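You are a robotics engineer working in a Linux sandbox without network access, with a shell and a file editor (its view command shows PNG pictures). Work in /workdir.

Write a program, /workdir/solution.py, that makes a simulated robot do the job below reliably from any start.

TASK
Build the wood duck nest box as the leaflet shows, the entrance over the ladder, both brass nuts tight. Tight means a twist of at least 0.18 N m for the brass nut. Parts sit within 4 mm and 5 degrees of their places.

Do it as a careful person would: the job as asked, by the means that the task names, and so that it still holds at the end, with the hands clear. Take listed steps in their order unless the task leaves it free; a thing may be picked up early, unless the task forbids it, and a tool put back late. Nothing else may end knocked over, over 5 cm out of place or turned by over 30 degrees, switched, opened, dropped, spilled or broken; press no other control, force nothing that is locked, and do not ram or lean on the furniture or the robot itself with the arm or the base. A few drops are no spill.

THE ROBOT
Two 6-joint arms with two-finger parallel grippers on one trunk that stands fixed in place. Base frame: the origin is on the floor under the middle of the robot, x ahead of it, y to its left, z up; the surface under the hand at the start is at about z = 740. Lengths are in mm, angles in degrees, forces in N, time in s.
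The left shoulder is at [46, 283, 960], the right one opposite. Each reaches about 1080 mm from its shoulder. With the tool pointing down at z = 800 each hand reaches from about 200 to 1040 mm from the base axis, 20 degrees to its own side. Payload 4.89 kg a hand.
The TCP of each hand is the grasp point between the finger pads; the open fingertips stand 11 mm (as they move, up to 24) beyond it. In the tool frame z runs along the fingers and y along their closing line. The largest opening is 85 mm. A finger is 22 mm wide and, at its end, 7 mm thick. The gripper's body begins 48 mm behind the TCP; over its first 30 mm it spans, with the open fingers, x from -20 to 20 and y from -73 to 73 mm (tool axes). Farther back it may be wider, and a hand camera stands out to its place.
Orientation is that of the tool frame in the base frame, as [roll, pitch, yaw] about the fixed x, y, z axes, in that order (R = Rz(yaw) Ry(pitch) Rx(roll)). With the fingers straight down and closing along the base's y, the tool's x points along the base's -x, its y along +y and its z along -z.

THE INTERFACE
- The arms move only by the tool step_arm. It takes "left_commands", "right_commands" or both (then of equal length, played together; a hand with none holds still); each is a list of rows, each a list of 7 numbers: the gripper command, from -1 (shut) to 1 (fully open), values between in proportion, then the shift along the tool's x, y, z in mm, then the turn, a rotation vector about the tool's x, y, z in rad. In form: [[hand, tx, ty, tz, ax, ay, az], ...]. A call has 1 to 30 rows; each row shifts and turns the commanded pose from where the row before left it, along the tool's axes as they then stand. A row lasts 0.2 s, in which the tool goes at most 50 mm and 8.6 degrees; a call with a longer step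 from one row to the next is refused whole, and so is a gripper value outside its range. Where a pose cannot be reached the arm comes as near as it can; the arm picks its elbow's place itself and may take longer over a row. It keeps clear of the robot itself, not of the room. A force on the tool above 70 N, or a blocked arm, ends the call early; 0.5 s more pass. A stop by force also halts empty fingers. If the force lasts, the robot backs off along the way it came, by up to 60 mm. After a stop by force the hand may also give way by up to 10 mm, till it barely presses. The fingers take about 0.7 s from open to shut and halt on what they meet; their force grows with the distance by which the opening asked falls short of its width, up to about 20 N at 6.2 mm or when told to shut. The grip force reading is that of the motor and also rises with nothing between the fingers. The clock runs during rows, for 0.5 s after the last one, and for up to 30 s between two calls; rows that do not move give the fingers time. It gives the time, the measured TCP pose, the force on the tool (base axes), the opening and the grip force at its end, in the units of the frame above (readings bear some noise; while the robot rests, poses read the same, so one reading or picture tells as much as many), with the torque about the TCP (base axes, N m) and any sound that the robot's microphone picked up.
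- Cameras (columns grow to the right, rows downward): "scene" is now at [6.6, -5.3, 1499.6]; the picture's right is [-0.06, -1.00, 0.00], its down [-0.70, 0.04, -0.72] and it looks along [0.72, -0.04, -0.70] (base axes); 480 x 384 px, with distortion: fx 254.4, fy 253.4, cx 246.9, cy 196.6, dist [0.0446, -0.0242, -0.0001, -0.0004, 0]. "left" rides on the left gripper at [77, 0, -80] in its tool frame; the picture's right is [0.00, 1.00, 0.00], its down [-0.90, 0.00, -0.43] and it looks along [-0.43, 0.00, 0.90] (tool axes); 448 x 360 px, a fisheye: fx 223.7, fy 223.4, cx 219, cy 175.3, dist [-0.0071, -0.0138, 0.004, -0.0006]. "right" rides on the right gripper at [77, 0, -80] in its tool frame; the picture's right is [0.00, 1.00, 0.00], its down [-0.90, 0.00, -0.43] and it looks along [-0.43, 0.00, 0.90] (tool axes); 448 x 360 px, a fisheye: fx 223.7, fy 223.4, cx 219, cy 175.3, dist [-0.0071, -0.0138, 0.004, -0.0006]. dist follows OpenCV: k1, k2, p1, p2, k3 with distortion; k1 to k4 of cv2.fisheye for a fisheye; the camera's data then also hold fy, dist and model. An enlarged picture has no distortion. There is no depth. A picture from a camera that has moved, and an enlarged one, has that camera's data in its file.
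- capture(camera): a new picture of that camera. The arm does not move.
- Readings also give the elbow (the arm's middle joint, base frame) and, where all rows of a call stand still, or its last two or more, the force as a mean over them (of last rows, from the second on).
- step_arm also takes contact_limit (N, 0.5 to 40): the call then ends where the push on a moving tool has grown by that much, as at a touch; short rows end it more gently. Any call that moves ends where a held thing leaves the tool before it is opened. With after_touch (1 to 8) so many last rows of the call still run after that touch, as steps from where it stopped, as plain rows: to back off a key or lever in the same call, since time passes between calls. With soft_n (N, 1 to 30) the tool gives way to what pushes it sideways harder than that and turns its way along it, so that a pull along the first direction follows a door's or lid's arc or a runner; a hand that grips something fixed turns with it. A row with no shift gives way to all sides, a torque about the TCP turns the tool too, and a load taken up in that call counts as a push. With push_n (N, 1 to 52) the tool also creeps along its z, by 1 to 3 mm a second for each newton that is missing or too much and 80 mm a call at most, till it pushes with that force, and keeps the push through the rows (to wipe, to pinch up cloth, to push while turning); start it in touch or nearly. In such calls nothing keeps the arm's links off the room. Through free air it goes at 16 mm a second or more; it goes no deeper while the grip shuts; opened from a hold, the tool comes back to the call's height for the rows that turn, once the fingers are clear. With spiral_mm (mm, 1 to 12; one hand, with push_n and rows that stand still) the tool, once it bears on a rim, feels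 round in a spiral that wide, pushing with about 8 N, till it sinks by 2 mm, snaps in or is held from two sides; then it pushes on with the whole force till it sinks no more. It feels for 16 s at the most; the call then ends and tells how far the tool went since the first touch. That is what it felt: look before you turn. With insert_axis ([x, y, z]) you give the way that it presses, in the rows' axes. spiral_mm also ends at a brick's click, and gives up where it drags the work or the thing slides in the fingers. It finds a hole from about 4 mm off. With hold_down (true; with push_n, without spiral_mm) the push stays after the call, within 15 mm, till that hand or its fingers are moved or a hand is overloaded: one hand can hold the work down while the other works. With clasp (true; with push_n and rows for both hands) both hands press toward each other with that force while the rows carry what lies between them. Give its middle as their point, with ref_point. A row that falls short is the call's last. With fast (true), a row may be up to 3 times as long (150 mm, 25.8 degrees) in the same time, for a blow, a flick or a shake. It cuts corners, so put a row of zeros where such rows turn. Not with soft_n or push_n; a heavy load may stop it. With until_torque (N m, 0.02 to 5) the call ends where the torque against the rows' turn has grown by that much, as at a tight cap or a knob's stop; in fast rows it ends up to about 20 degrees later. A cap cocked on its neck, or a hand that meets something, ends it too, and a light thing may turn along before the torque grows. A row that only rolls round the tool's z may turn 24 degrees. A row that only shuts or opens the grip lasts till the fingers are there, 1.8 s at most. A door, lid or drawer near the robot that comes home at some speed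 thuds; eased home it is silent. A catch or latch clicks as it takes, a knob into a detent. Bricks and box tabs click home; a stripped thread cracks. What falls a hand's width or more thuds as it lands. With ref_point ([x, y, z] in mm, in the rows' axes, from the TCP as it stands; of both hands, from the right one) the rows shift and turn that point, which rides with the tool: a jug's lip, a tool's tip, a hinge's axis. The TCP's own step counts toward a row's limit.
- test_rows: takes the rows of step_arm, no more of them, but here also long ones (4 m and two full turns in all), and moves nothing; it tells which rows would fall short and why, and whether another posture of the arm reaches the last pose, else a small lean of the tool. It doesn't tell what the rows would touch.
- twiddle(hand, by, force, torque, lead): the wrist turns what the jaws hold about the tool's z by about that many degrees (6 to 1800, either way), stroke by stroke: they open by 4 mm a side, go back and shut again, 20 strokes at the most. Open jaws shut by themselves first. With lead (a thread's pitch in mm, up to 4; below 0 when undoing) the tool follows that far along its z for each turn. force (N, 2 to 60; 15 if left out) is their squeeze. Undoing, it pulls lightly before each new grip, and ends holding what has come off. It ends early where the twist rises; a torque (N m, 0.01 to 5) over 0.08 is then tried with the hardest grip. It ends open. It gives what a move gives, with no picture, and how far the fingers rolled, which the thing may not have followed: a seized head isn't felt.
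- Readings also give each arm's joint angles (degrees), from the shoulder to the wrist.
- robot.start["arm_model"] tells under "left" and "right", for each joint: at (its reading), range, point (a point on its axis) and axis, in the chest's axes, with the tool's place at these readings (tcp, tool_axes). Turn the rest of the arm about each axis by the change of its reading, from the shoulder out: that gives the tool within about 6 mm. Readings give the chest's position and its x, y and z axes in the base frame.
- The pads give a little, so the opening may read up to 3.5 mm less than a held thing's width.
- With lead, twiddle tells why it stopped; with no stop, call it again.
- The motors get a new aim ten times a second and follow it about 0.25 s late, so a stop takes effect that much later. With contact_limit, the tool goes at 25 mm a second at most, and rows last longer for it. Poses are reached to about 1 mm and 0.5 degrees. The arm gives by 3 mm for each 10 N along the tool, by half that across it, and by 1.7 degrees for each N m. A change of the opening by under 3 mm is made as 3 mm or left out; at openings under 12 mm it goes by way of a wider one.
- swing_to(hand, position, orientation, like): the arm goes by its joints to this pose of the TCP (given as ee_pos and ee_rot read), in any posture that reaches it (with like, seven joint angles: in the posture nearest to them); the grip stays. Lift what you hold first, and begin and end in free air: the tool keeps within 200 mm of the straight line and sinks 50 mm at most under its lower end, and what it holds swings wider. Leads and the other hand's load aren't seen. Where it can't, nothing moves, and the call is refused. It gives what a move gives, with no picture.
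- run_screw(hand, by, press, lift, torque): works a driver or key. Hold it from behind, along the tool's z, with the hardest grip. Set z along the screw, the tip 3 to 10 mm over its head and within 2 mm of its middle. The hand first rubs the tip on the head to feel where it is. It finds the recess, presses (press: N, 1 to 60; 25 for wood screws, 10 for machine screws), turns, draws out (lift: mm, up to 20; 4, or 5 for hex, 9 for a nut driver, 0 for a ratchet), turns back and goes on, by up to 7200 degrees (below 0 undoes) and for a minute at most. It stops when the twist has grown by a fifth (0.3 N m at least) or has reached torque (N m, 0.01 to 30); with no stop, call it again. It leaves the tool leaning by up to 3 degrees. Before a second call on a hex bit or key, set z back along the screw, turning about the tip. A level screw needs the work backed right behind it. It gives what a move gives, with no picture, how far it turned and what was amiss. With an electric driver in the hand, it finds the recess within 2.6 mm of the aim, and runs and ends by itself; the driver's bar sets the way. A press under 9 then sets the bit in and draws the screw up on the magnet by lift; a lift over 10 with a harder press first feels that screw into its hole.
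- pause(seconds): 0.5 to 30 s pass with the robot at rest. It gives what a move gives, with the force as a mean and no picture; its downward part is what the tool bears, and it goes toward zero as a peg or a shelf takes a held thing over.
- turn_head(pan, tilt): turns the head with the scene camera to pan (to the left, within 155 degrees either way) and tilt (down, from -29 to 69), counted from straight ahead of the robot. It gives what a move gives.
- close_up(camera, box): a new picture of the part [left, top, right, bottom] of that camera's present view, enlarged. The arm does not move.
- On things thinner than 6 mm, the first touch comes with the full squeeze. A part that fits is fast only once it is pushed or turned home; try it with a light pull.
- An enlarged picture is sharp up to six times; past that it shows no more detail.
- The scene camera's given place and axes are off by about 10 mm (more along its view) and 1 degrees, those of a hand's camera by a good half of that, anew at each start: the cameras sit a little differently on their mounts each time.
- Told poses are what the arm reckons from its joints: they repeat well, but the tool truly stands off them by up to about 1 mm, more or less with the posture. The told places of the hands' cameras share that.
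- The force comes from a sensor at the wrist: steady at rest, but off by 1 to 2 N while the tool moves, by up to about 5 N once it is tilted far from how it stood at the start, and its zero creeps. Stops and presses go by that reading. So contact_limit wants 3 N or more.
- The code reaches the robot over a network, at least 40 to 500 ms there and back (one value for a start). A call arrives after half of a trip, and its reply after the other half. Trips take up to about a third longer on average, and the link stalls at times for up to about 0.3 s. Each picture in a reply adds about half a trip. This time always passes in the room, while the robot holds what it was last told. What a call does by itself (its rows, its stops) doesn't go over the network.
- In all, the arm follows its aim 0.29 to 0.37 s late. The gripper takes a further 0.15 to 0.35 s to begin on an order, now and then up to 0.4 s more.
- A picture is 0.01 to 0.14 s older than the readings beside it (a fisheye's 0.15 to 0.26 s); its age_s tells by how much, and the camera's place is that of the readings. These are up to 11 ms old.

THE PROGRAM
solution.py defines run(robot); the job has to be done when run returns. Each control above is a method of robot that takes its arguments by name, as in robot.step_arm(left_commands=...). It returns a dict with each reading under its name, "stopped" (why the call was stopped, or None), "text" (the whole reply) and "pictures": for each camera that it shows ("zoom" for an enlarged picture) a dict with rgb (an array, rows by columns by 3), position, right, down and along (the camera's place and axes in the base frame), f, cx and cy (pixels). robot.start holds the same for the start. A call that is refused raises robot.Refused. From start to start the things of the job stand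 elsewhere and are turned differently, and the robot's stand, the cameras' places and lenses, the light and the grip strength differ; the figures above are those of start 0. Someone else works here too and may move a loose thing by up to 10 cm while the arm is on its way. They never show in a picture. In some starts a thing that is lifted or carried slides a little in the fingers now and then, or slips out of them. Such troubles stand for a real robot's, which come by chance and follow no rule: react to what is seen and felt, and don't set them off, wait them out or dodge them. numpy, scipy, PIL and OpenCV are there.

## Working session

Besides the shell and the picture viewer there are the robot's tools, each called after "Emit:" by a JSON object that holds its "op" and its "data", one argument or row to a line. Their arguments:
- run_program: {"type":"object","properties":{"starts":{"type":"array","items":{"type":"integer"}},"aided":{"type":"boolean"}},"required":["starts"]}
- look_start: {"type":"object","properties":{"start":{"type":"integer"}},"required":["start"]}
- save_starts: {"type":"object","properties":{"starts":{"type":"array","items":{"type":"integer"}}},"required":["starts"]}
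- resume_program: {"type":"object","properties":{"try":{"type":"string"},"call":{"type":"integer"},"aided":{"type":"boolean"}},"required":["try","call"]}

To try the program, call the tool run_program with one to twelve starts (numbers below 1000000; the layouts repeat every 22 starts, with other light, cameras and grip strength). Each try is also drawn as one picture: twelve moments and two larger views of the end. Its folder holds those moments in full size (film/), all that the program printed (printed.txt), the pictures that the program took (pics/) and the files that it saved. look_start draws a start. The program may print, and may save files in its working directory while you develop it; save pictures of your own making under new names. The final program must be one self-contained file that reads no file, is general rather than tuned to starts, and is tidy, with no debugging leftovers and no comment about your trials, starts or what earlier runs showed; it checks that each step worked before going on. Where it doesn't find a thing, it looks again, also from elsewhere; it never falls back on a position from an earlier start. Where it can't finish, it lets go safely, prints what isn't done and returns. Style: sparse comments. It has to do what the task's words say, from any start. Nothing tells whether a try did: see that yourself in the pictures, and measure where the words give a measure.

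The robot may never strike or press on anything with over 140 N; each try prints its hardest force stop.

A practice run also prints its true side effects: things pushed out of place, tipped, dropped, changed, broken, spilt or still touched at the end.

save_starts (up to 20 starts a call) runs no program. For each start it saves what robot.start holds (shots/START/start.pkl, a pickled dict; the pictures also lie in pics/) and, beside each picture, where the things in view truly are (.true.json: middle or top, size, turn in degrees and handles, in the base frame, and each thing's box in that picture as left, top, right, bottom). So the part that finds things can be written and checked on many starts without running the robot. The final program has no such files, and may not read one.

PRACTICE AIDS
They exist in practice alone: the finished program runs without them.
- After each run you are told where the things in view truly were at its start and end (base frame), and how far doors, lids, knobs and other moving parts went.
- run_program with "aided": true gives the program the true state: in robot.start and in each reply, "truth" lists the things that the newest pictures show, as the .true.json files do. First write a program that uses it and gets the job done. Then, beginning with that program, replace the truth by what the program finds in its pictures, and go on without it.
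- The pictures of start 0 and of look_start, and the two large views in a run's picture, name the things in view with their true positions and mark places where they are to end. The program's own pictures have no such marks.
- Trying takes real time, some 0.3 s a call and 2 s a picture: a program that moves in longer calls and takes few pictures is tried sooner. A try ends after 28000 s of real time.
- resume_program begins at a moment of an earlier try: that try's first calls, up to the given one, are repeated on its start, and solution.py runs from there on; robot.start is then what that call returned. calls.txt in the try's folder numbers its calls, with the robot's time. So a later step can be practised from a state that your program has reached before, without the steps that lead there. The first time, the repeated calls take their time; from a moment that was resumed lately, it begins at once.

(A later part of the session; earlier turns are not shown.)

```bash
cd /workdir; cat src/h_bench.py src/g_grips.py
```

```text
# ---------------------------------------------------------------- the workbench

class Missing(Failed):
    """The part is not where it was seen."""


class GiveUp(Failed):
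    """Trying again is of no use."""


class Unseen(GiveUp):
    """The part shows nowhere."""


class Bench(Rig):
    """Finds, picks up and puts down the things on the table."""

    def __init__(self, robot):
        super().__init__(robot)
        self.lane, self.area, self.racks, self.ajar = None, None, {}, {}

    def parts(self, kind):
        return [b for b in self.things if b.kind is kind]

    def park(self, hand):
        home = shift(480, 620 * SIDE[hand], 1130) @ DOWN
        if apart(self.tool(hand), home)[0] > 10:
            self.go(hand, home)

    def call_up(self, hand):
        self.park(HANDS[hand == "left"])

    # -- looking round

    def survey(self):
        self.things = [Body("kit", solid(400, 900, 0, 170), shift(950, 0, TABLE))]
        for hand in HANDS:
            self.park(hand)
        scene = self.look("scene")
        racks = Body("racks", together(full_rack(s).at(shift(y=s * RACK_SIDE)) for s in (1, -1)), shift(740, 0, TABLE))
        sweep(scene, racks, x=steps(120, 4), y=steps(260, 4), yaw=steps(1.5, 1.5))
        sweep(scene, racks, x=steps(48, 4), y=steps(48, 4), z=steps(32, 8), yaw=steps(3, 1))
        fit([scene], {racks: [10, 10, 10, 1, 1, 1]})
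        self.lane = shift(*racks.pose[:2, 3], TABLE)
        views = []
        for hand in HANDS:
            views += self.survey_rack(hand)
        racks.pose = self.lane = shift(*np.mean([self.racks[h].pose[:3, 3] for h in HANDS], axis=0))
        x, y = self.lane[:2, 3]
        zooms = [self.look_at("scene", apply(self.lane, rectangle(250, 230, 40).edges[:, 0] + (60, side, 0)))
                 for side in (0, 400, -400)]
        if calibrate(zooms, racks, [0.3, 0.3, 0, 0, 0, 0]):
            views += zooms
        learn_grey(zooms, (x - 140, x + 460, y - 600, y + 600))
        hand = HANDS[int(y < 0)]
        self.go(hand, flat(x - 10, y, 1100, -90 * SIDE[hand]) @ DOWN)
        views.append(self.look(hand, WIDE))
        self.things = [b for h in HANDS for b in [self.racks[h]] + self.racks[h].boards]
        self.area = x - 180, x + 510, y - 660, y + 660
        for kind in (FLOOR, ROOF, ROOF, BATTEN, LADDER, NUT, NUT):
            self.things.append(find(views, self.area, kind, self.things)
                               or self.search(Body.of(kind, self.lane), self.lane))
        self.area = find_table([scene], (x - 340, x + 760, y - 850, y + 850), self.things)
        leaflet = find_leaflet([scene], (x + 160, x + 700, *self.area[2:]), self.things)
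        self.things += [leaflet] if leaflet else []

    def survey_rack(self, hand):
        """Measures a rack with that hand's camera, and the camera's mount with it."""
        side, views = SIDE[hand], []
        stations = ((-40, 260, 390, -90, 0, 0), (20, 335, 310, 0, 10, 10), (-20, 470, 390, 85, 0, 0))
        for back in (0, 45):
            for x, y, z, yaw, tilt, margin in stations:
                self.go(hand, self.lane @ flat(x - back, side * y, z + back, side * yaw) @ rot("y", tilt) @ DOWN)
                views.append(self.look(hand, [99 + margin, 20, 339 - margin, 220]))
            rack = self.racks[hand] = Body("rack", full_rack(side), self.lane @ shift(y=side * RACK_SIDE))
            if calibrate(views, rack, [20, 20, 0, 0, 0, 1]):
                break
        else:
            raise Failed(f"the {hand} rack was not found")
        self.park(hand)
        x, y = self.lane[:2, 3]
        learn_grey(views, (x - 140, x + 460, y - 600, y + 600))
        kinds = [ENTRANCE if hand == "left" else BOARD] + [BOARD] * 5 + [TOP_BOARD]
        rack.shape, rack.boards = RACK, [Body.of(kind, rack.pose @ slot(side, k)) for k, kind in enumerate(kinds)]
        return views

    def viewpoint(self, spot, used):
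        """A hand and a pose from which its camera sees the spot, away from the places used; or None."""
        ray = unit(CAMERA[:3, :3] @ (0, -0.3, 1))
        turns = [rot("z", yaw) @ rot("y", tilt) @ DOWN for yaw in range(0, 360, 30) for tilt in (0, 15, 35, -20, -45)]
        tools = np.array([shift(*spot) @ turn @ shift(*(-CAMERA[:3, 3] - away * ray))
                          for turn in turns for away in (380, 290)])
        eyes = (tools @ CAMERA)[:, :3, 3]
        worse = (sum((np.linalg.norm(eyes - eye, axis=1) < 150) * 10.0 for eye in used) - eyes[:, 2] / 50
                 + (first_hit(eyes, spot - eyes, self.things) < 0.75) * 12.0)
        costs = {hand: self.access(hand, tools, 0, 85, self.obstacles(), 25) + worse for hand in HANDS}
        hand = min(HANDS, key=lambda h: costs[h].min() + (apart(self.tool(h), shift(*spot))[0]) / 300)
        return (hand, tools[costs[hand].argmin()]) if np.isfinite(costs[hand].min()) else None

    def look_round(self, spot, used, closely=False):
        views = []
        for _ in range(3):
            chosen = self.viewpoint(spot, used)
            if chosen:
                hand, pose = chosen
                used.append((pose @ CAMERA)[:3, 3])
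                self.call_up(hand)
                with contextlib.suppress(NoWay):
                    self.go(hand, pose)
                    views.append(self.look_at(hand, spot + 35 * FRAME) if closely else self.look(hand, WIDE))
        return views

    def search(self, body, around):
        """Looks for the body in one place after another, beginning where it is expected."""
        others = [b for b in self.things if b is not body]
        near, far, right, left = self.area
        spots = [(x, y) for x in (near + 150, near + 430) for y in np.linspace(right + 150, left - 150, 4)]
        spots.sort(key=lambda spot: np.linalg.norm(spot - around[:2, 3]))
        used = []
        for x, y in [around[:2, 3]] * 2 + spots:
            ground = 2000 - min(first_hit(np.array([x, y, 2000]), -UP[None], others)[0], 2000 - TABLE)
            spot = np.array([x, y, ground + 20])
            views = self.look_round(spot, used)
            found = views and seek(views, body, others, self.area, spot)
            if found and body.kind is NUT:
                spot = apply(body.pose, body.centre)
                views = self.look_round(spot, [], closely=True)
                found = views and seek(views, body, others, self.area, spot)
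            if found:
                return body
        raise Unseen(f"the {body.name} was not found")

    # -- choosing a grip

    def access(self, hand, tools, rise, gap, obstacles, margin=2.5):
        """The cost of working at these tool poses and rising from them; inf where the arm can't."""
        way = np.array([raised(tools, z) for z in np.linspace(0, rise, 1 + math.ceil(rise / 30))]
                       + [tools @ shift(z=-min(rise, HOVER))])
        room = self.arms[hand].joints(way)[1].min(0)
        cost, ok = np.full(len(tools), np.inf), (room > 5) & (tools[:, 2, 2] < -0.25)
        if ok.any():
            free = self.clearance(hand, way[:, ok].reshape(-1, 4, 4), gap, obstacles).reshape(len(way), -1).min(0)
            bulk, fingers = self.bulk(hand, tools[ok], gap), len(fingers_shape(gap).poses)
            height = (bulk.centre - bulk.extent())[..., 2] - TABLE
            free = np.minimum(free, height[:, :-fingers].min(1) - 5) * (height.min(1) > 0)
            cost[ok] = np.where(free > margin, 12 / room[ok] + 12 / np.maximum(free, 1), np.inf)
        for pose in self.shunned:
            near = np.linalg.norm(way[..., :3, 3] - pose[:3, 3], axis=-1).min(0) < 30
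            cost += 8 * (near & ((tools[:, :3, :3] * pose[:3, :3]).sum((1, 2)) > 2.9))
        return cost + 2.5 * (1 + tools[:, 2, 2]) + 12 * np.maximum(tools[:, 2, 2] + 0.7, 0)

    def plans(self, body, grips, goals, lift=HOVER, drop=HOVER, margin=2.5):
        """For each goal that the body can be carried to, the cost and the best plan."""
        obstacles, goals, best = self.obstacles([body, self.table]), np.reshape(goals, (-1, 4, 4)), {}
        for hand in HANDS:
            costs = grips.costs + self.access(hand, body.pose @ grips.poses, lift, grips.opening, obstacles, margin)
            pairs = np.argwhere((goals[:, 2, :3] @ grips.poses[:, :3, 2].T < -0.25) & (costs < np.inf))
            ends, holds = np.random.default_rng(0).permutation(pairs)[:9000].T
            totals = costs[holds] + self.access(hand, goals[ends] @ grips.poses[holds], drop, grips.opening, obstacles)
            for cost, end, hold in zip(totals, ends, holds):
                if cost < best.get(end, [np.inf])[0]:
                    best[end] = cost, Plan(hand, grips, grips.poses[hold], goals[end])
        return list(best.values())

    def plan(self, body, grips, goals, lift=HOVER, drop=HOVER):
        """The best way to carry the body to one of the goals, or None."""
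        return min(self.plans(body, grips, goals, lift, drop), key=lambda option: option[0], default=(0, None))[1]

    def free_spots(self, body, half, area, yaws, cell):
        """Poses on the table at which such an outline lies well clear of all but the body, the roomiest first."""
        near, far, right, left = self.area
        poses = np.array([flat(*p, yaw) for p in grid(area, TABLE, cell).reshape(-1, 3) for yaw in yaws])
        room = Boxes.of(solid(*np.add(half, 12), 0, 100), poses)
        low, high = (room.centre - room.extent())[:, 0], (room.centre + room.extent())[:, 0]
        free = np.min([room.distance(self.obstacles([body, self.table])), low[:, 0] - near, far - high[:, 0],
                       low[:, 1] - right, left - high[:, 1]], axis=0)
        return [poses[k] for k in np.argsort(-free.round(-1), kind="stable") if free[k] > 3]

    def places(self, body, attitudes):
        """Free places on the near part of the table for the body in these attitudes, with its turns."""
        half = np.abs(apply(attitudes[0], body.shape.edges)).max((0, 1))[:2]
        near, _, right, left = self.area
        spots = self.free_spots(body, half, (near + 80, 1000, right + 80, left - 60), range(0, body.kind.period or 30, 30), 40)
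        return [spot @ rot("z", turn) @ attitude for spot in spots[::len(spots) // 150 + 1]
                for turn in range(0, 360, body.kind.period or 90) for attitude in attitudes]

    # -- handling

    def confirm(self, hand, body):
        """Measures the body from where the hand stands."""
        view, start = self.look_at(hand, apply(body.pose, body.shape.edges.reshape(-1, 3))), body.pose
        spread = [3, 3, 0, 0, 0, 1.5 * (body.kind is not NUT)] if body.level else [1, 1, 1, 0.5, 0.5, 0.5]
        share, count = fit([view], {body: spread}, self.things, reach=4)[body]
        if share < (0.36 if body.kind is FLOOR else 0.55) or count < 12:
            body.pose = start
            raise Missing(f"the {body.name} is not where it was")

    def take(self, body, plan):
        hand, grips = plan.hand, plan.grips
        hover = inv(body.pose) @ raised(body.pose @ plan.grip, HOVER)
        room = Boxes.of(fingers_shape(grips.opening), hover[None]).distance(Boxes.of(body.shape, np.eye(4)))[0]
        if room < (grips.opening - grips.width) / 2 + 1:
            hover = plan.grip @ shift(z=-HOVER)
        self.call_up(hand)
        self.go(hand, body.pose @ hover, grips.opening)
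        self.confirm(hand, body)
        target = body.pose @ plan.grip
        self.line(hand, body.pose @ between(hover, plan.grip, [0.4])[0], 15)
        self.line(hand, target, 10, rest=1, contact_limit=6)
        if self.tool(hand)[2, 3] > target[2, 3] + 3 or abs(self.grip(hand, 0) - grips.width + 1) > 3.5:
            self.shunned.append(target)
            self.grip(hand, grips.opening)
            self.line(hand, body.pose @ hover)
            raise Missing(f"the {hand} hand missed the {body.name}")
        grip = inv(body.pose) @ self.tool(hand)
        grip[:3, 3] += grip[:3, 1] * ((plan.grip[:3, 3] - grip[:3, 3]) @ grip[:3, 1])
        self.held[hand], self.ajar[hand] = (body, grip), grips.opening

    def measure(self, hand):
        """Measures how the part lies in the fingers, where it may have slid or turned; gives the view."""
        (body, grip), view, tool = self.held[hand], self.look(hand, WHOLE), self.tool(hand)
        others, merit = [b for b in self.things if b is not body], 0.3
        held = Body(body.name, body.shape.at(inv(grip)), tool)
        slid = dict(x=steps(14, 2), z=steps(18, 2), pitch=steps(12, 2))
        swung = dict(roll=steps(14, 2), pitch=steps(36, 3), yaw=steps(14, 2))
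        for ranges in ({}, slid, swung):
            held.pose = tool
            if ranges:
                sweep(view, held, others, **ranges)
            share = fit([view], {held: [2, 0.7, 2, 0.6, 2, 0.6]}, others, reach=4)[held][0]
            if share > merit:
                body.pose, merit = held.pose @ inv(grip), share + 0.08
            if share > (0.6 if body.kind is NUT else 0.75):
                break
        self.held[hand] = body, inv(body.pose) @ tool
        return view

    def release(self, hand, away=None):
        self.held[hand] = None
        self.grip(hand, self.ajar[hand])
        self.line(hand, self.tool(hand) @ shift(z=-HOVER) if away is None else away, 20, rest=1)

    def set_down(self, hand, goal):
        """Stands or lays the held part at the goal."""
        body = self.held[hand][0]
        unsure = body.kind.colour == "cedar"
        self.line(hand, raised(self.tool(hand), HOVER), 15, rest=1)
        if unsure:
            self.measure(hand)
        self.go(hand, shift(z=35) @ goal @ self.held[hand][1])
        if unsure:
            self.measure(hand)
            self.line(hand, shift(z=15) @ goal @ self.held[hand][1], 10, rest=1)
        self.line(hand, shift(z=-2) @ goal @ self.held[hand][1], 10, contact_limit=4)
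        self.release(hand, raised(self.tool(hand), HOVER))
        body.pose = goal
        body.face_up()
        self.confirm(hand, body)

    def put_down(self, hand):
        """Gets rid of what the hand holds, on a free place of the table."""
        body, grip = self.held[hand]
        if body.kind is FLOOR:
            body.pose = levelled(body.pose, TABLE)
            return self.release(hand)
        goals = np.array(self.places(body, either_side_up(body.kind))).reshape(-1, 4, 4)
        costs = self.access(hand, goals @ grip, HOVER, self.ajar[hand], self.obstacles([body, self.table]))
        if not np.isfinite(costs).any():
            raise Failed(f"there is no room to put the {body.name} down")
        return self.set_down(hand, goals[costs.argmin()])

    def persist(self, body, action):
        """Does the action; after a mishap frees the hands, finds the body anew and begins again."""
        self.shunned = []
        for _ in range(8):
            rest, mishap = body.pose, None
            try:
                for hand in HANDS:
                    if self.held[hand]:
                        self.put_down(hand)
                return action()
            except GiveUp:
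                raise
            except Failed as trouble:
                print(f"{trouble}: trying again")
                mishap = trouble
            if not any(self.held.values()):
                around, body.pose = body.pose, rest if isinstance(mishap, Lost) else body.pose
                self.search(body, around)
        raise GiveUp(f"the {body.name} could not be handled")


# ---------------------------------------------------------------- ways to hold the parts

# poses: the tool's, in the part's axes; width: the part's, between the pads; opening: that of the approach
Grips = collections.namedtuple("Grips", "poses costs width opening")
Plan = collections.namedtuple("Plan", "hand grips grip goal")
HOVER = 55.0


def raised(tools, distance):
    """Tool poses drawn up in the plane of the pads."""
    closing, out = tools[..., :3, 1], tools.copy()
    out[..., :3, 3] += distance * unit(UP - closing[..., 2:] * closing)
    return out


def in_sight(grip, marks):
    x, _, z = apply(inv(grip), marks).T
    return ((x > 22) & (x - 77 < 0.29 * (z + 80))).any()


def pinches(shape, width, opening, lowest, spots, tilts, yaws=(0, 180), marks=None, axes=(np.eye(4),), scale=45):
    """Grips at the spots along x of the axes, with the fingertips down to lowest; best deep and with a mark in sight."""
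    poses, costs = [], []
    for base, x, z, yaw, tilt in itertools.product(axes, spots, np.ravel(lowest), yaws, tilts):
        lean = math.radians(tilt)
        pose = (base @ flat(x, 0, z + 6 * math.cos(lean) + 11 * abs(math.sin(lean)), yaw) @ rot("y", tilt) @ DOWN
                @ shift(z=6 - fingertip(width)))
        poses.append(pose)
        costs.append((x / scale) ** 2 + (z - np.min(lowest)) / 2 + (marks is not None and not in_sight(pose, marks)) * 2.0)
    poses = np.array(poses)
    free = Boxes.of(fingers_shape(opening) + HAND_BODY, poses).distance(Boxes.of(shape, np.eye(4))) > 1
    return Grips(poses[free], np.array(costs)[free], width, opening)


def presses(body):
    """Ways to set both fingertips on a part that lies flat."""
    height = apply(body.pose, body.shape.edges)[..., 2].max() - TABLE
    top, rim = (12, 42) if body.kind is ROOF else (height, 0)
    gap, length = 22 if body.kind.colour == "pale" else 60, body.kind.half[0]
    spots = [flat(x, -rim, 0, 90) for x in steps(length - 50, 30)] + [shift(20 - length)]
    spots += [flat(42 - length, 0, 0, yaw) for yaw in steps(45, 15)]
    lying, poses, costs = inv(body.pose) @ levelled(body.pose @ shift(*body.centre), TABLE + top), [], []
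    if height < 35 and body.kind is not NUT:
        for side, spot, tilt in itertools.product((0, 180), spots, (20, 28, 36, 44)):
            poses.append(lying @ rot("z", side) @ spot @ shift(z=11 * math.sin(math.radians(tilt)))
                         @ rot("y", -tilt) @ DOWN @ shift(z=-fingertip(gap)))
            costs.append(10 + abs(spot[0, 3]) / 45 + abs(tilt - 28) / 16)
    return Grips(np.reshape(poses, (-1, 4, 4)), np.array(costs), 0, gap)


def both_ends(x, z):
    return [(-x, 0, z), (x, 0, z)]


def ends_up(z):
    return [shift(z=z) @ rot("y", turn) for turn in (90, -90)]


WALL_GRIPS = pinches(BOARD.shape, THICK, 30, HEIGHT - 29, steps(66, 11), steps(42, 7), marks=both_ends(106, HEIGHT))
TOP_GRIPS = pinches(TOP_BOARD.shape, THICK, 30, 35, steps(45, 3), steps(42, 7), marks=both_ends(106, 55))
LADDER_GRIPS = pinches(LADDER.shape, 50, 66, 2.5, steps(75, 15), steps(60, 5), marks=[(-100, 0, 9)])
PLUMB_GRIPS = pinches(STANDING.at(FOOT), 18, 64, 176, [0], steps(30, 10), axes=[FOOT])
ROOF_GRIPS = pinches(ROOF.shape, 20, 38, 14.5, steps(40, 10), steps(42, 7), marks=both_ends(WALL + 6, 12))
BATTEN_GRIPS = pinches(BATTEN.shape, 44, 60, 2, steps(40, 10), steps(35, 7), marks=both_ends(WALL + 6, 12))
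NUT_GRIPS = pinches(NUT.shape, 28, 42, 2, [0], steps(50, 5), range(0, 360, 15))
UPRIGHT_GRIPS = pinches(NUT.shape, 28, 46, 2, [0], [0], range(0, 360, 15))
FLOOR_GRIPS = pinches(FLOOR.shape, THICK, 34, 22, steps(60, 20), steps(45, 15),
                      axes=[flat(x, 0, PLATE, 90) for x in (-WALL, WALL)])

# For parts that have fallen: a board by a corner tab, its stud or an end, a nut from below or by its faces.
ASKEW = [side * tilt for side in (1, -1) for tilt in (35, 45, 55, 65, 78, 90)]
TAB = LENGTH / 2 - WALL - NOTCH
TAB_GRIPS = pinches(BOARD.shape, TAB, 24, (87, 94), steps(7, 3.5), [*steps(24, 12), *ASKEW], scale=7, axes=[
    flip @ flat(side * (LENGTH - TAB) / 2, 0, 0, 90) for side in (1, -1) for flip in either_side_up(BOARD)])
STUD_GRIPS = pinches(TOP_BOARD.shape, 6, 22, 60, steps(7, 3.5), ASKEW, scale=7, axes=[rot("z", 90)])
END_GRIPS = pinches(BOARD.shape, THICK, 30, 88, steps(15, 15), ASKEW, axes=ends_up(HEIGHT / 2))
TOP_END_GRIPS = pinches(TOP_BOARD.shape, THICK, 30, 92, steps(10, 10), ASKEW, axes=ends_up(40))
BOSS_GRIPS = pinches(NUT.shape, 28, 42, 1.5, [0], steps(50, 10), range(0, 360, 15), axes=[shift(z=15) @ rot("x", 180)])
FACE_GRIPS = pinches(NUT.shape, 15, 28, (-8, -3), [0], [0], axes=[
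    shift(z=7.5) @ rot("z", yaw) @ rot("x", 90) for yaw in range(0, 360, 15)])
HOLDS = {
    BOARD.name: [WALL_GRIPS, TAB_GRIPS, END_GRIPS],
    ENTRANCE.name: [WALL_GRIPS, TAB_GRIPS, END_GRIPS],
    TOP_BOARD.name: [TOP_GRIPS, STUD_GRIPS, TOP_END_GRIPS],
    LADDER.name: [LADDER_GRIPS],
    ROOF.name: [ROOF_GRIPS],
    BATTEN.name: [BATTEN_GRIPS],
    NUT.name: [NUT_GRIPS, BOSS_GRIPS, FACE_GRIPS],
}
```

```bash
cd /workdir; cat src/f_rig.py src/e_arms.py
```

```text
# ---------------------------------------------------------------- moving and looking

LATE = 4  # rows from a slip till it is felt
WIDE, WHOLE = [99, 5, 339, 215], [94, 10, 344, 260]


class Lost(Failed):
    """The part is no longer in the hand."""


class NoWay(Failed):
    """The arm can't get there without touching something."""


class Rig:
    """The robot, with what is known of the things around it and in its hands."""

    def __init__(self, robot):
        self.robot, self.start, self.state = robot, robot.start, robot.start
        self.arms = {h: Arm(h, robot.start) for h in HANDS}
        self.cameras = {name: Camera(name) for name in HANDS + ("scene",)}
        self.opening = dict.fromkeys(HANDS, 85.0)
        self.held = dict.fromkeys(HANDS)
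        self.table = Body("table", solid(600, 900, -60, 0), shift(1100, 0, TABLE))
        self.things, self.shunned = [], []

    def call(self, name, **arguments):
        try:
            self.state = getattr(self.robot, name)(**arguments)
        except self.robot.Refused as why:
            raise Failed(f"{name} was refused: {why}") from why
        for hand in HANDS:
            if self.held[hand]:
                body, grip = self.held[hand]
                body.pose = self.tool(hand) @ inv(grip)
        return self.state["stopped"]

    def tool(self, hand):
        turn = Rotation.from_euler("xyz", self.state[f"{hand}_ee_rot"], degrees=True)
        return frame(turn.as_matrix(), self.state[f"{hand}_ee_pos"])

    def gap(self, hand):
        return self.state.get(f"{hand}_finger_gap")

    def force(self, hand):
        return np.array(self.state.get(f"{hand}_mean force", self.state[f"{hand}_wrist_force"]))

    # -- planning

    def bulk(self, hand, poses, gap, load=None):
        arm = self.arms[hand]
        parts = [arm.links(arm.joints(poses)[0]), Boxes.of(HAND_BODY + fingers_shape(gap), poses)]
        return Boxes.join(parts + ([Boxes.of(load[0].shape, poses @ inv(load[1]))] if load else []))

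    def obstacles(self, without=(), other_than=None):
        """The table and the things on it; with other_than, also the other arm."""
        parts = [Boxes.of(b.shape, b.pose) for b in [self.table] + self.things if b not in without]
        if other_than:
            hand = HANDS[other_than == "left"]
            parts.append(self.bulk(hand, self.tool(hand), self.gap(hand)))
        return Boxes.join(parts)

    def clearance(self, hand, poses, gap, obstacles, load=None):
        chunks = np.array_split(poses, len(poses) // 250 + 1)
        return np.concatenate([self.bulk(hand, c, gap, load).distance(obstacles) for c in chunks if len(c)] or [[]])

    def route(self, hand, start, goal, gap, load, obstacles):
        """A fine path of tool poses that keeps clear of the obstacles, or None."""
        arm = self.arms[hand]
        ends, room = arm.joints(np.array([start, goal]))
        if room[1] < 0:
            return None
        stations = np.array([
            shift(*(unit((arm.base - M[:3, 3]) * (1, 1, 0)) * pull + (0, side, up))) @ M
            for M in arm.tool(np.linspace(*ends, 3)) for up in (0, 50, 120, 220, 330, 450)
            for pull in (-50, 0, 90, 200, 330) for side in (0, 130 * arm.mirror[1])]
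            + [M @ shift(z=-back) for M in (start, goal) for back in (50, 100, 180)])
        q, room = arm.joints(stations)
        q = np.r_[ends, q[room > 3]]
        poses = arm.tool(q)
        free = self.clearance(hand, poses, gap, obstacles, load)
        if free[1] < 0:
            return None
        keep = np.r_[True, True, free[2:] > 22]
        q, tcp = q[keep], poses[keep, :3, 3]
        cost = np.maximum(np.linalg.norm(tcp[:, None] - tcp, axis=2) / 45, np.abs(q[:, None] - q).max(2) / 8) + 1.0
        if load:
            cost += np.maximum(tcp[:2, 0].min() - tcp[:, 0], 0) / 15
        legs = {}
        for _ in range(1200):
            nodes = shortest(cost, 0, 1)
            if nodes is None:
                break
            for i, j in zip(nodes, nodes[1:]):
                if (i, j) not in legs:
                    path = arm.tool(np.linspace(q[i], q[j], int(cost[i, j] * 3)))
                    away = np.linalg.norm(path[:, None, :3, 3] - tcp[:2], axis=2)
                    needed = np.minimum((free[:2] - 1.5 + 0.15 * np.maximum(away - 45, 0)).min(1), 20)
                    if (self.clearance(hand, path, gap, obstacles, load) < needed).any():
                        cost[i, j] = np.inf
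                        cost[:, [i, j]] += 0.15
                        break
                    legs[i, j] = path
            else:
                return [legs[leg] for leg in zip(nodes, nodes[1:])]
        return None

    # -- moving

    def play(self, hand, poses, opening=None, rest=0, **options):
        """Sends the tool through the poses, one a row; gives the reason if it was stopped."""
        if opening is not None:
            self.opening[hand] = opening
        moves = np.r_[strides(np.r_[[self.tool(hand)], poses]), np.zeros((rest, 6))]
        rows = [[self.opening[hand] / 42.5 - 1, *map(float, move)] for move in moves]
        for k in range(0, len(rows), 30):
            stopped = self.call("step_arm", **{f"{hand}_commands": rows[k:k + 30]}, **options)
            if self.held[hand] and (self.gap(hand) < 1.5 or "left the tool" in str(stopped)):
                (body, grip), self.held[hand] = self.held[hand], None
                row = np.linalg.norm(np.array(poses)[:, :3, 3] - self.tool(hand)[:3, 3], axis=1).argmin()
                body.pose = poses[max(row - LATE, 0)] @ inv(grip)
                raise Lost(f"the {body.name} slipped out of the {hand} hand")
            if stopped:
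                return stopped
        return None

    def straight(self, start, goal, step=30.0):
        return paced(between(start, goal, 1), step, step / 5.5)

    def line(self, hand, goal, step=30.0, **options):
        return self.play(hand, self.straight(self.tool(hand), goal, step), **options)

    def go(self, hand, goal, opening=None, by=(), rest=1):
        """Moves straight through the poses in by, then round all obstacles to the goal."""
        start, poses = self.tool(hand), []
        for pose in by:
            poses.append(self.straight(start, pose))
            start = pose
        load = self.held[hand]
        obstacles = self.obstacles([load[0]] if load else [], hand)
        legs = self.route(hand, start, goal, opening or self.gap(hand), load, obstacles)
        if legs is None:
            self.shunned.append(goal)
            raise NoWay(f"no clear way for the {hand} arm")
        poses += [paced(leg) for leg in legs]
        stopped = self.play(hand, np.concatenate(poses), opening, rest)
        if stopped:
            self.shunned.append(goal)
            raise Failed(f"the {hand} arm was stopped on its way: {stopped}")

    def grip(self, hand, opening):
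        self.opening[hand] = opening
        self.call("step_arm", **{f"{hand}_commands": [[opening / 42.5 - 1, 0, 0, 0, 0, 0, 0]]})
        return self.gap(hand)

    # -- looking

    def look(self, name, box=None):
        """A picture from that camera, or of a part of its view."""
        reply = self.robot.capture(camera=name) if box is None else self.robot.close_up(camera=name, box=box)
        return View(reply["pictures"]["zoom" if box else name], self.cameras[name], self.gap(name))

    def look_at(self, name, points):
        view = self.expected(name)
        size, uv = np.array(view.rgb.shape[1::-1]), view.project(points)
        low, high = np.clip([uv.min(0) - 6, uv.max(0) + 6], 0, size)
        half = np.clip((high - low) / 2, 30, 125)
        middle = np.clip((low + high) / 2, half, size - half)
        return self.look(name, [int(v) for v in np.r_[middle - half, middle + half]])

    def expected(self, name, tool=None):
        """The geometry of that camera's whole view, now or with the tool at that pose."""
        view = View(self.start["pictures"][name], self.cameras[name], self.gap(name))
        if name in HANDS:
            view.own[0].pose = self.tool(name) if tool is None else tool
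            view.told = view.own[0].pose @ CAMERA
        return view


# ---------------------------------------------------------------- the arms' reach and bulk

UPPER, FORE, INSET, WRIST, TOOL = 425.0, 392.0, 134.0, 100.0, 242.0
FAR = 40.0


def dot(a, b):
    return (a * b).sum(-1)


class Boxes:
    """Oriented boxes: centres (..., 3), axes (..., 3, 3) and half sizes (..., 3)."""

    def __init__(self, centre, axes, half):
        self.centre, self.axes, self.half = centre, axes, np.broadcast_to(half, centre.shape)

    @classmethod
    def of(cls, shape, poses):
        M = poses[..., None, :, :] @ shape.poses
        return cls(M[..., :3, 3], M[..., :3, :3], shape.halves)

    @classmethod
    def join(cls, parts):
        return cls(np.concatenate([p.centre for p in parts], -2), np.concatenate([p.axes for p in parts], -3),
                   np.concatenate([p.half for p in parts], -2))

    def within(self, poses):
        """The same boxes in the axes of the poses, one pose for each set."""
        back = poses[:, None, :3, :3].transpose(0, 1, 3, 2)
        return Boxes((back @ (self.centre - poses[:, None, :3, 3])[..., None])[..., 0], back @ self.axes, self.half)

    def extent(self):
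        return (np.abs(self.axes) @ self.half[..., None])[..., 0]

    def distance(self, fixed):
        """For each set of these boxes, a lower bound of its distance from the fixed ones (FAR at most)."""
        out, own, other = np.full(len(self.centre), FAR), self.extent(), fixed.extent()
        low, high = (self.centre - own).min(0), (self.centre + own).max(0)
        a, b = np.nonzero(((low[:, None] < fixed.centre + other + FAR)
                           & (high[:, None] > fixed.centre - other - FAR)).all(-1))
        n, pair = np.nonzero((np.abs(self.centre[:, a] - fixed.centre[b]) < own[:, a] + other[b] + FAR).all(-1))
        a, b = a[pair], b[pair]
        A, ha, hb = self.axes[n, a].transpose(0, 2, 1), self.half[n, a], fixed.half[b]
        R, t = A @ fixed.axes[b], (A @ (fixed.centre[b] - self.centre[n, a])[..., None])[..., 0]
        size, p, q = np.abs(R), [1, 2, 0], [2, 0, 1]
        faces = np.c_[np.abs(t) - ha - dot(size, hb[:, None]),
                      np.abs((R * t[..., None]).sum(1)) - hb - (size * ha[..., None]).sum(1)]
        edges = (np.abs(t[:, q, None] * R[:, p] - t[:, p, None] * R[:, q])
                 - ha[:, p, None] * size[:, q] - ha[:, q, None] * size[:, p]
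                 - hb[:, None, p] * size[:, :, q] - hb[:, None, q] * size[:, :, p])
        edges = np.where(size < 0.999, edges / np.sqrt(np.maximum(1 - R * R, 1e-4)), -1e3)
        np.minimum.at(out, n, np.maximum(faces.max(1, initial=-1e3), edges.max((1, 2), initial=-1e3)))
        return out


class Arm:
    """Closed-form kinematics; the right arm is the mirror image of the left."""

    def __init__(self, hand, start):
        model = start["arm_model"][hand]
        self.mirror = np.array([1.0, SIDE[hand], 1.0])
        self.base = np.add(start["chest position"], model["point"][0])
        self.limits = np.delete(np.array(model["range"]), 2, axis=0)

    def joints(self, M):
        """Joint angles for tool poses, and the room left to the nearest limit (below 0: out of reach)."""
        x, z = M[..., :3, 0] * self.mirror, M[..., :3, 2] * self.mirror
        W = (M[..., :3, 3] - self.base) * self.mirror - TOOL * z
        a = np.arctan2(W[..., 1], W[..., 0]) + np.arcsin(INSET / np.maximum(np.hypot(W[..., 0], W[..., 1]), INSET))
        u = np.stack([np.cos(a), np.sin(a), 0 * a], -1)
        n = np.cross(UP, u)
        e = unit(np.cross(z, n))
        P = W - WRIST * e
        span = np.hypot(dot(P, u), P[..., 2])
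        bend = np.arccos(np.clip((span ** 2 - UPPER ** 2 - FORE ** 2) / (2 * UPPER * FORE), -1, 1))
        lift = np.arctan2(dot(P, u), P[..., 2]) - np.arctan2(FORE * np.sin(bend), UPPER + FORE * np.cos(bend))
        q = np.degrees(np.stack([-a, lift, bend, lift + bend - np.arctan2(dot(e, u), e[..., 2]),
                                 np.arccos(np.clip(-dot(z, n), -1, 1)),
                                 np.arctan2(dot(np.cross(e, x), z), -dot(e, x))], -1))
        q[..., 3] = wrap(q[..., 3] - 13.5) + 103.5
        room = np.minimum(q - self.limits[:, 0], self.limits[:, 1] - q).min(-1)
        return q, np.min([room, UPPER + FORE - span, 70 - np.abs(q[..., 4] - 90), span - 250], axis=0)

    def chain(self, q):
        q = np.radians(q)[..., None]
        u = np.concatenate([np.cos(q[..., 0, :]), -np.sin(q[..., 0, :]), 0 * q[..., 0, :]], -1)
        n, slope = np.cross(UP, u), np.cumsum(q[..., 1:4, :] * [[1], [1], [-1]], axis=-2) + [[0], [0], [np.pi / 2]]
        upper, fore, e = (np.sin(slope[..., k, :]) * u + np.cos(slope[..., k, :]) * UP for k in range(3))
        z = np.sin(q[..., 4, :]) * np.cross(n, e) - np.cos(q[..., 4, :]) * n
        x = np.sin(q[..., 5, :]) * np.cross(z, e) - np.cos(q[..., 5, :]) * e
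        return [v * self.mirror for v in (n, upper, fore, e, z, x)]

    def tool(self, q):
        n, upper, fore, e, z, x = self.chain(q)
        M = np.zeros(q.shape[:-1] + (4, 4))
        tcp = self.base + UPPER * upper + FORE * fore - INSET * n + WRIST * e + TOOL * z
        M[..., :3, :], M[..., 3, 3] = np.stack([x, np.cross(z, x), z, tcp], -1), 1
        return M

    def links(self, q):
        n, upper, fore, e, z, _ = self.chain(q)
        elbow = self.base + UPPER * upper
        end = elbow + FORE * fore
        bars = [(self.base - 138 * n, upper, n, -60, UPPER + 60, 62), (elbow, fore, n, -60, FORE, 50),
                (end, -n, fore, -60, INSET + 45, 44), (end - INSET * n, e, n, -62, WRIST + 45, 44),
                (end - INSET * n + WRIST * e, z, e, -62, 105, 42)]
        return Boxes(np.stack([p + d * (a + b) / 2 for p, d, _, a, b, _ in bars], -2),
                     np.stack([np.stack([d, s, np.cross(d, s)], -1) for _, d, s, *_ in bars], -3),
                     np.array([((b - a) / 2, r, r) for *_, a, b, r in bars]))


def shortest(graph, first, last):
    length, before = dijkstra(graph, indices=first, return_predecessors=True)
    if not np.isfinite(length[last]):
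        return None
    nodes = [last]
    while nodes[0] != first:
        nodes.insert(0, before[nodes[0]])
    return nodes


def between(A, B, count):
    """Poses on the straight way from A to B, both included."""
    part = np.linspace(0, 1, count + 1)[:, None] if np.isscalar(count) else np.asarray(count)[:, None]
    return A @ twists(untwist(inv(A) @ B) * part)


def strides(poses):
    """Shift (mm) and turn (rotation vector, rad) from each pose to the next, in the tool's axes."""
    back = poses[:-1, :3, :3].transpose(0, 2, 1)
    return np.c_[(back @ np.diff(poses[:, :3, 3], axis=0)[..., None])[..., 0],
                 Rotation.from_matrix(back @ poses[1:, :3, :3]).as_rotvec()]


def paced(poses, step=45.0, turn=8.0):
    """Picks one pose for each row from a fine path, easing in and out."""
    v = strides(poses)
    effort = np.r_[0, np.cumsum(np.maximum(np.linalg.norm(v[:, :3], axis=1) / step,
                                           np.degrees(np.linalg.norm(v[:, 3:], axis=1)) / turn) + 1e-9)]
    count = math.ceil(effort[-1] + 0.9)
    speed = np.minimum(np.minimum(np.arange(count), np.arange(count)[::-1]) + 0.55, 1)
    at = np.interp(np.cumsum(speed) / speed.sum() * effort[-1], effort, np.arange(len(poses)))
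    index = np.minimum(at.astype(int), len(poses) - 2)
    return np.array([between(poses[i], poses[i + 1], [t - i])[0] for i, t in zip(index, at)])
```

```bash
cd /workdir; cat src/a_geometry.py src/b_shapes.py; cat dev/x2.py dev/hook.py
```

```text
"""Builds the wood duck nest box: ladder, twelve walls, two top boards, roof, batten and nuts."""
import collections
import contextlib
import functools
import itertools
import math

import cv2
import numpy as np
from scipy.optimize import least_squares
from scipy.sparse.csgraph import dijkstra
from scipy.spatial import cKDTree
from scipy.spatial.transform import Rotation

cv2.setNumThreads(1)

HANDS = ("left", "right")
SIDE = {"left": 1, "right": -1}
TABLE = 740.0
UP = np.array([0.0, 0.0, 1.0])


class Failed(Exception):
    """A step did not work."""


# ---------------------------------------------------------------- frames

def frame(R=None, p=(0, 0, 0)):
    M = np.eye(4)
    if R is not None:
        M[:3, :3] = R
    M[:3, 3] = p
    return M


def shift(x=0.0, y=0.0, z=0.0):
    return frame(None, (x, y, z))


def rot(axis, degrees):
    return frame(Rotation.from_euler(axis, degrees, degrees=True).as_matrix())


def flat(x, y, z, yaw):
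    return shift(x, y, z) @ rot("z", yaw)


def levelled(M, z):
    return flat(*M[:2, 3], z, yaw_of(M))


def inv(M):
    return frame(M[:3, :3].T, -M[:3, :3].T @ M[:3, 3])


def apply(M, P):
    return np.asarray(P, float) @ M[:3, :3].T + M[:3, 3]


def unit(v):
    v = np.asarray(v, float)
    return v / np.maximum(np.linalg.norm(v, axis=-1, keepdims=True), 1e-9)


def twist(v):
    return frame(Rotation.from_rotvec(np.radians(v[3:])).as_matrix(), v[:3])


def twists(v):
    M = np.tile(np.eye(4), (len(v), 1, 1))
    M[:, :3, :3], M[:, :3, 3] = Rotation.from_rotvec(np.radians(v[:, 3:])).as_matrix(), v[:, :3]
    return M


def untwist(M):
    return np.r_[M[:3, 3], np.degrees(Rotation.from_matrix(M[:3, :3]).as_rotvec())]


def apart(A, B):
    v = untwist(inv(A) @ B)
    return float(np.linalg.norm(v[:3])), float(np.linalg.norm(v[3:]))


def yaw_of(M):
    return math.degrees(math.atan2(M[1, 0], M[0, 0]))


def wrap(angle, period=360.0):
    return (angle + period / 2) % period - period / 2


DOWN = frame(np.diag([-1.0, 1.0, -1.0]))
CAMERA = shift(77, 0, -80) @ rot("y", -25.48) @ rot("z", 90)



# ---------------------------------------------------------------- shapes of the kit and the gripper

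LENGTH, THICK, HEIGHT = 250.0, 15.0, 110.0
WALL, NOTCH, CHAMFER = 97.5, 9.0, 3.0
PLATE, SOCKET = 19.0, 75.0
DOWEL, STUD = 68.0, 37.0
PITCH, RACK_BASE, RACK_SIDE = 44.0, 9.0, 335.0
RIDGE = PLATE + 3.5 * HEIGHT
FOOT = shift(0, SOCKET, PLATE)
ON_END = frame(np.array([[0.0, 1, 0], [0, 0, 1], [1, 0, 0]])) @ shift(100, 0, -9)


class Shape:
    """Edges to look for in pictures, and boxes (poses, half sizes) that hide things and can be run into."""

    def __init__(self, edges=(), poses=(), halves=()):
        self.edges = np.array(edges, float).reshape(-1, 2, 3)
        self.poses = np.array(poses, float).reshape(-1, 4, 4)
        self.halves = np.array(halves, float).reshape(-1, 3)

    def __add__(self, other):
        return Shape(np.r_[self.edges, other.edges], np.r_[self.poses, other.poses], np.r_[self.halves, other.halves])

    def at(self, M):
        return Shape(apply(M, self.edges), M @ self.poses, self.halves)


def together(shapes):
    return sum(shapes, Shape())


def loop(points):
    return Shape([(points[i - 1], points[i]) for i in range(len(points))])


def rectangle(x, y, z):
    return loop([(-x, -y, z), (x, -y, z), (x, y, z), (-x, y, z)])


def ellipse(rx, ry, z, n):
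    t = np.arange(n) * 2 * np.pi / n
    grow = 2 / (1 + math.cos(np.pi / n))
    return loop(np.c_[grow * rx * np.cos(t), grow * ry * np.sin(t), np.full(n, z)])


def cuboid(low, high):
    return Shape((), shift(*np.add(low, high) / 2), np.subtract(high, low) / 2)


def solid(x, y, z0, z1):
    return cuboid((-x, -y, z0), (x, y, z1))


def block(x, y, z0, z1):
    posts = [((a, b, z0), (a, b, z1)) for a in (-x, x) for b in (-y, y)]
    return rectangle(x, y, z0) + rectangle(x, y, z1) + Shape(posts) + solid(x, y, z0, z1)


def cylinder(r, z0, z1):
    return together(solid(0.97 * r, 0.26 * r, z0, z1).at(rot("z", a)) for a in range(0, 180, 30))


def disc(r, z0, z1):
    return ellipse(r, r, z0, 16) + ellipse(r, r, z1, 16) + cylinder(r, z0, z1)


def pair(shape, x):
    return shape.at(shift(-x)) + shape.at(shift(x))


def board(height, below, above):
    end, t, deep = LENGTH / 2, THICK / 2, HEIGHT / 4
    a, b = WALL - NOTCH, WALL + NOTCH

    def rim(z, inward, notched):
        if not notched:
            return [(end, z)]
        c, d = z + inward * CHAMFER, z + inward * deep
        return [(a - CHAMFER, z), (a, c), (a, d), (b, d), (b, c), (b + CHAMFER, z), (end, z)]

    half = rim(0, 1, below) + rim(height, -1, above)[::-1]
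    outline = half + [(-x, z) for x, z in half[::-1]]
    faces = together(loop([(x, y, z) for x, z in outline]) for y in (-t, t))
    across = Shape([((x, -t, z), (x, t, z)) for x, z in outline if abs(x) in (a, b, end)])
    return (faces + across + solid(a, t, 0, height) + solid(end, t, deep * below, height - deep * above)
            + pair(solid((end - b) / 2, t, 0, height), (end + b) / 2))


def peg(r, top, z0, z1):
    return ellipse(top, top, z1, 8) + solid(r, r, z0, z1 - 1.5)


def fingertip(gap):
    """How far the fingertips stand beyond the TCP."""
    return math.sqrt(57.5 ** 2 - (gap / 2 - 5.7) ** 2) - 33


def fingers_shape(gap):
    g, tip = gap / 2, fingertip(gap)
    finger = (cuboid((-11.5, g, tip - 40), (11.5, g + 8, tip)) + cuboid((-14, g, tip - 50), (14, g + 14, tip - 10))
              + cuboid((-15, g, tip - 64), (15, g + 31, tip - 35)) + cuboid((-20, g, tip - 70), (20, g + 12, tip - 40))
              + cuboid((-15, g, -65), (15, min(g + 42, 74), tip - 56)))
    return finger + finger.at(rot("z", 180)) + solid(20, max(g + 31, 62), -85, -48)


HAND_BODY = (solid(21, 44, -95, -48) + solid(38, 38, -140, -88) + cuboid((-58, -18, -108), (-30, 18, -66))
             + cuboid((58, -17, -106), (96, 17, -70)) + cuboid((36, -7, -120), (62, 7, -95)))
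RACK = solid(76, 153, 0, RACK_BASE) + pair(solid(9.5, 153, 0, 29.5), 55)

# half: the outline's half sides; level: the height it shows at; period: the turn that leaves it alike (0: any);
# middle: the height of its middle if it is alike upside down
Kind = collections.namedtuple("Kind", "name shape colour half level period middle", defaults=[None])
BOARD = Kind("wall board", board(HEIGHT, True, True), "cedar", (125, 7.5), 20, 180, HEIGHT / 2)
ENTRANCE = BOARD._replace(name="entrance board", shape=BOARD.shape + together(
    ellipse(50, 38.5, y, 28).at(shift(z=55) @ rot("x", 90)) for y in (-7.5, 7.5)))
TOP_BOARD = BOARD._replace(name="top board", middle=None, shape=(
    board(HEIGHT / 2, True, False) + pair(peg(4, 2.5, 55, 73), DOWEL) + peg(3, 2, 55, 55 + STUD)))
FLOOR = Kind("floor", block(125, 125, 0, PLATE)
             + pair(board(HEIGHT / 2, False, True).at(flat(0, 0, PLATE, 90)), WALL)
             + (block(31.8, 11.8, PLATE, 44) + rectangle(25.6, 5.6, 44)).at(shift(y=SOCKET)),
             "cedar", (125, 125), 25, 360)
LADDER = Kind("ladder", block(100, 25, 4, 14)
              + together(block(4, 25, z, z + 4).at(shift(23.1 * k - 52.2)) for k in range(7) for z in (0, 14)),
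              "pale", (100, 25), 12, 360, 9)
STANDING = LADDER.shape.at(ON_END)
ROOF = Kind("roof half", block(140, 64, 0, 12) + block(64.5, 10, 12, 31) + pair(ellipse(4.6, 4.6, 12, 10), WALL),
            "green", (140, 64), 8, 180)
BATTEN = Kind("batten", block(140, 22.1, 0, 12) + together(pair(ellipse(3.6, 3.6, z, 10), WALL) for z in (0, 12)),
              "pale", (140, 22), 9, 180, 6)
NUT = Kind("nut", disc(14, 3.8, 15) + disc(6.4, 0, 3.8) + together(ellipse(3.2, 3.2, z, 8) for z in (0, 15)),
           "brass", (14, 14), 10, 0)


def slot(side, k):
    """Where the k-th board from the middle of the table stands in its rack."""
    return shift(0, side * (k - 3) * PITCH, RACK_BASE)


def full_rack(side):
    return RACK + together((BOARD if k < 6 else TOP_BOARD).shape.at(slot(side, k)) for k in range(7))


def either_side_up(kind):
    return [np.eye(4)] + ([shift(z=2 * kind.middle) @ rot("x", 180)] if kind.middle else [])


def tipped(kind):
    """How a board lies on either face, or a nut on its rim."""
    middle = np.ptp(kind.shape.edges[..., 2]) / 2
    return [shift(z=kind.half[1]) @ rot("x", turn) @ flat(0, 0, -middle, spin)
            for turn in (90, -90) for spin in ([0] if kind.period else range(0, 180, 30))]


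class Body:
    def __init__(self, name, shape, pose, kind=None):
        self.name, self.shape, self.pose, self.kind = name, shape, pose, kind

    @classmethod
    def of(cls, kind, pose):
        return cls(kind.name, kind.shape, pose, kind)

    def at(self, pose):
        return Body(self.name, self.shape, pose, self.kind)

    @property
    def centre(self):
        """The middle of its outline, in its own axes."""
        return (self.shape.edges.max((0, 1)) + self.shape.edges.min((0, 1))) / 2

    @property
    def level(self):
        return self.pose[2, 2] > 1 - 1e-8

    def face_up(self):
        self.pose = max((self.pose @ flip for flip in either_side_up(self.kind)), key=lambda M: M[2, 2])
from fitlog import *
def crop(v,b,others,S=260,R=26):
    c=v.project(apply(b.pose,b.centre)); r=np.linalg.norm(v.project(apply(b.pose,b.centre)+v.pose[:3,0]*R)-c)
    k=S/(2*r); A=np.array([[k,0,S/2-k*c[0]],[0,k,S/2-k*c[1]]])
    im=cv2.warpAffine(np.ascontiguousarray(v.rgb[...,::-1]),A,(S,S),flags=cv2.INTER_CUBIC); o=im.copy()
    for p in v.project(apply(b.pose,edge_points(v,b,others,3.0)[0])): cv2.circle(o,np.round(A@np.r_[p,1]).astype(int).tolist(),1,(255,0,0),-1)
    return o
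if __name__=='__main__':
  rows=[]
  for a in sys.argv[1:]:
    run,n=a.split(':')
    views,body,others,area,spot=loads(open(f'../runs/{run}/seek{n}.bin','rb').read())
    ok=seek(views,body,others,area,spot); print(a,ok,apply(body.pose,body.centre).round(1),body.pose[:3,2].round(2))
    ims=[crop(v,body,others,200,30) for v in views]; ims+=[ims[0]*0]*(3-len(ims))
    rows.append(np.hstack(ims))
  rows+=[rows[0]*0]*(len(rows)%2)
  cv2.imwrite('v/a.png',np.vstack([np.hstack(rows[i:i+2]) for i in range(0,len(rows),2)]))

if QUICK:
    def _tighten(self, hand, grip):
        self.release(hand, shift(z=22) @ self.tool(hand))
    Job.tighten = _tighten
if DROPS:
    _play = Job.play
    def _dropping(self, hand, poses, opening=None, rest=0, **options):
        rnd = LOG.setdefault('rnd', np.random.default_rng(int(self.start['pictures']['scene']['rgb'].sum()) + SEED))
        body = self.held[hand] and self.held[hand][0]
        if body and body.kind is not FLOOR and not options and len(poses) > 9 and LOG.get('dropped') != LOG['k'] and LOG['k'] in DROP_STEPS and rnd.random() < DROPS * (1 if 'board' in body.name else 2):
            LOG['dropped'] = LOG['k']
            row = int(min(3 + rnd.exponential(5), len(poses) - 1))
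            _play(self, hand, poses[:row], opening)
            say('  LETTING GO (test) of', body.name, 'row', row, 'of', len(poses), _v(body.pose[:3, 3]), f'{yaw_of(body.pose):.0f}')
            self.held[hand] = None
            self.grip(hand, self.ajar[hand] + 10)
            try:
                self.play(hand, poses[row:row + 3], rest=3)
            except Exception:
                pass
            self.grip(hand, 0)
            raise Lost('test drop')
        return _play(self, hand, poses, opening, rest, **options)
    Job.play = _dropping
```

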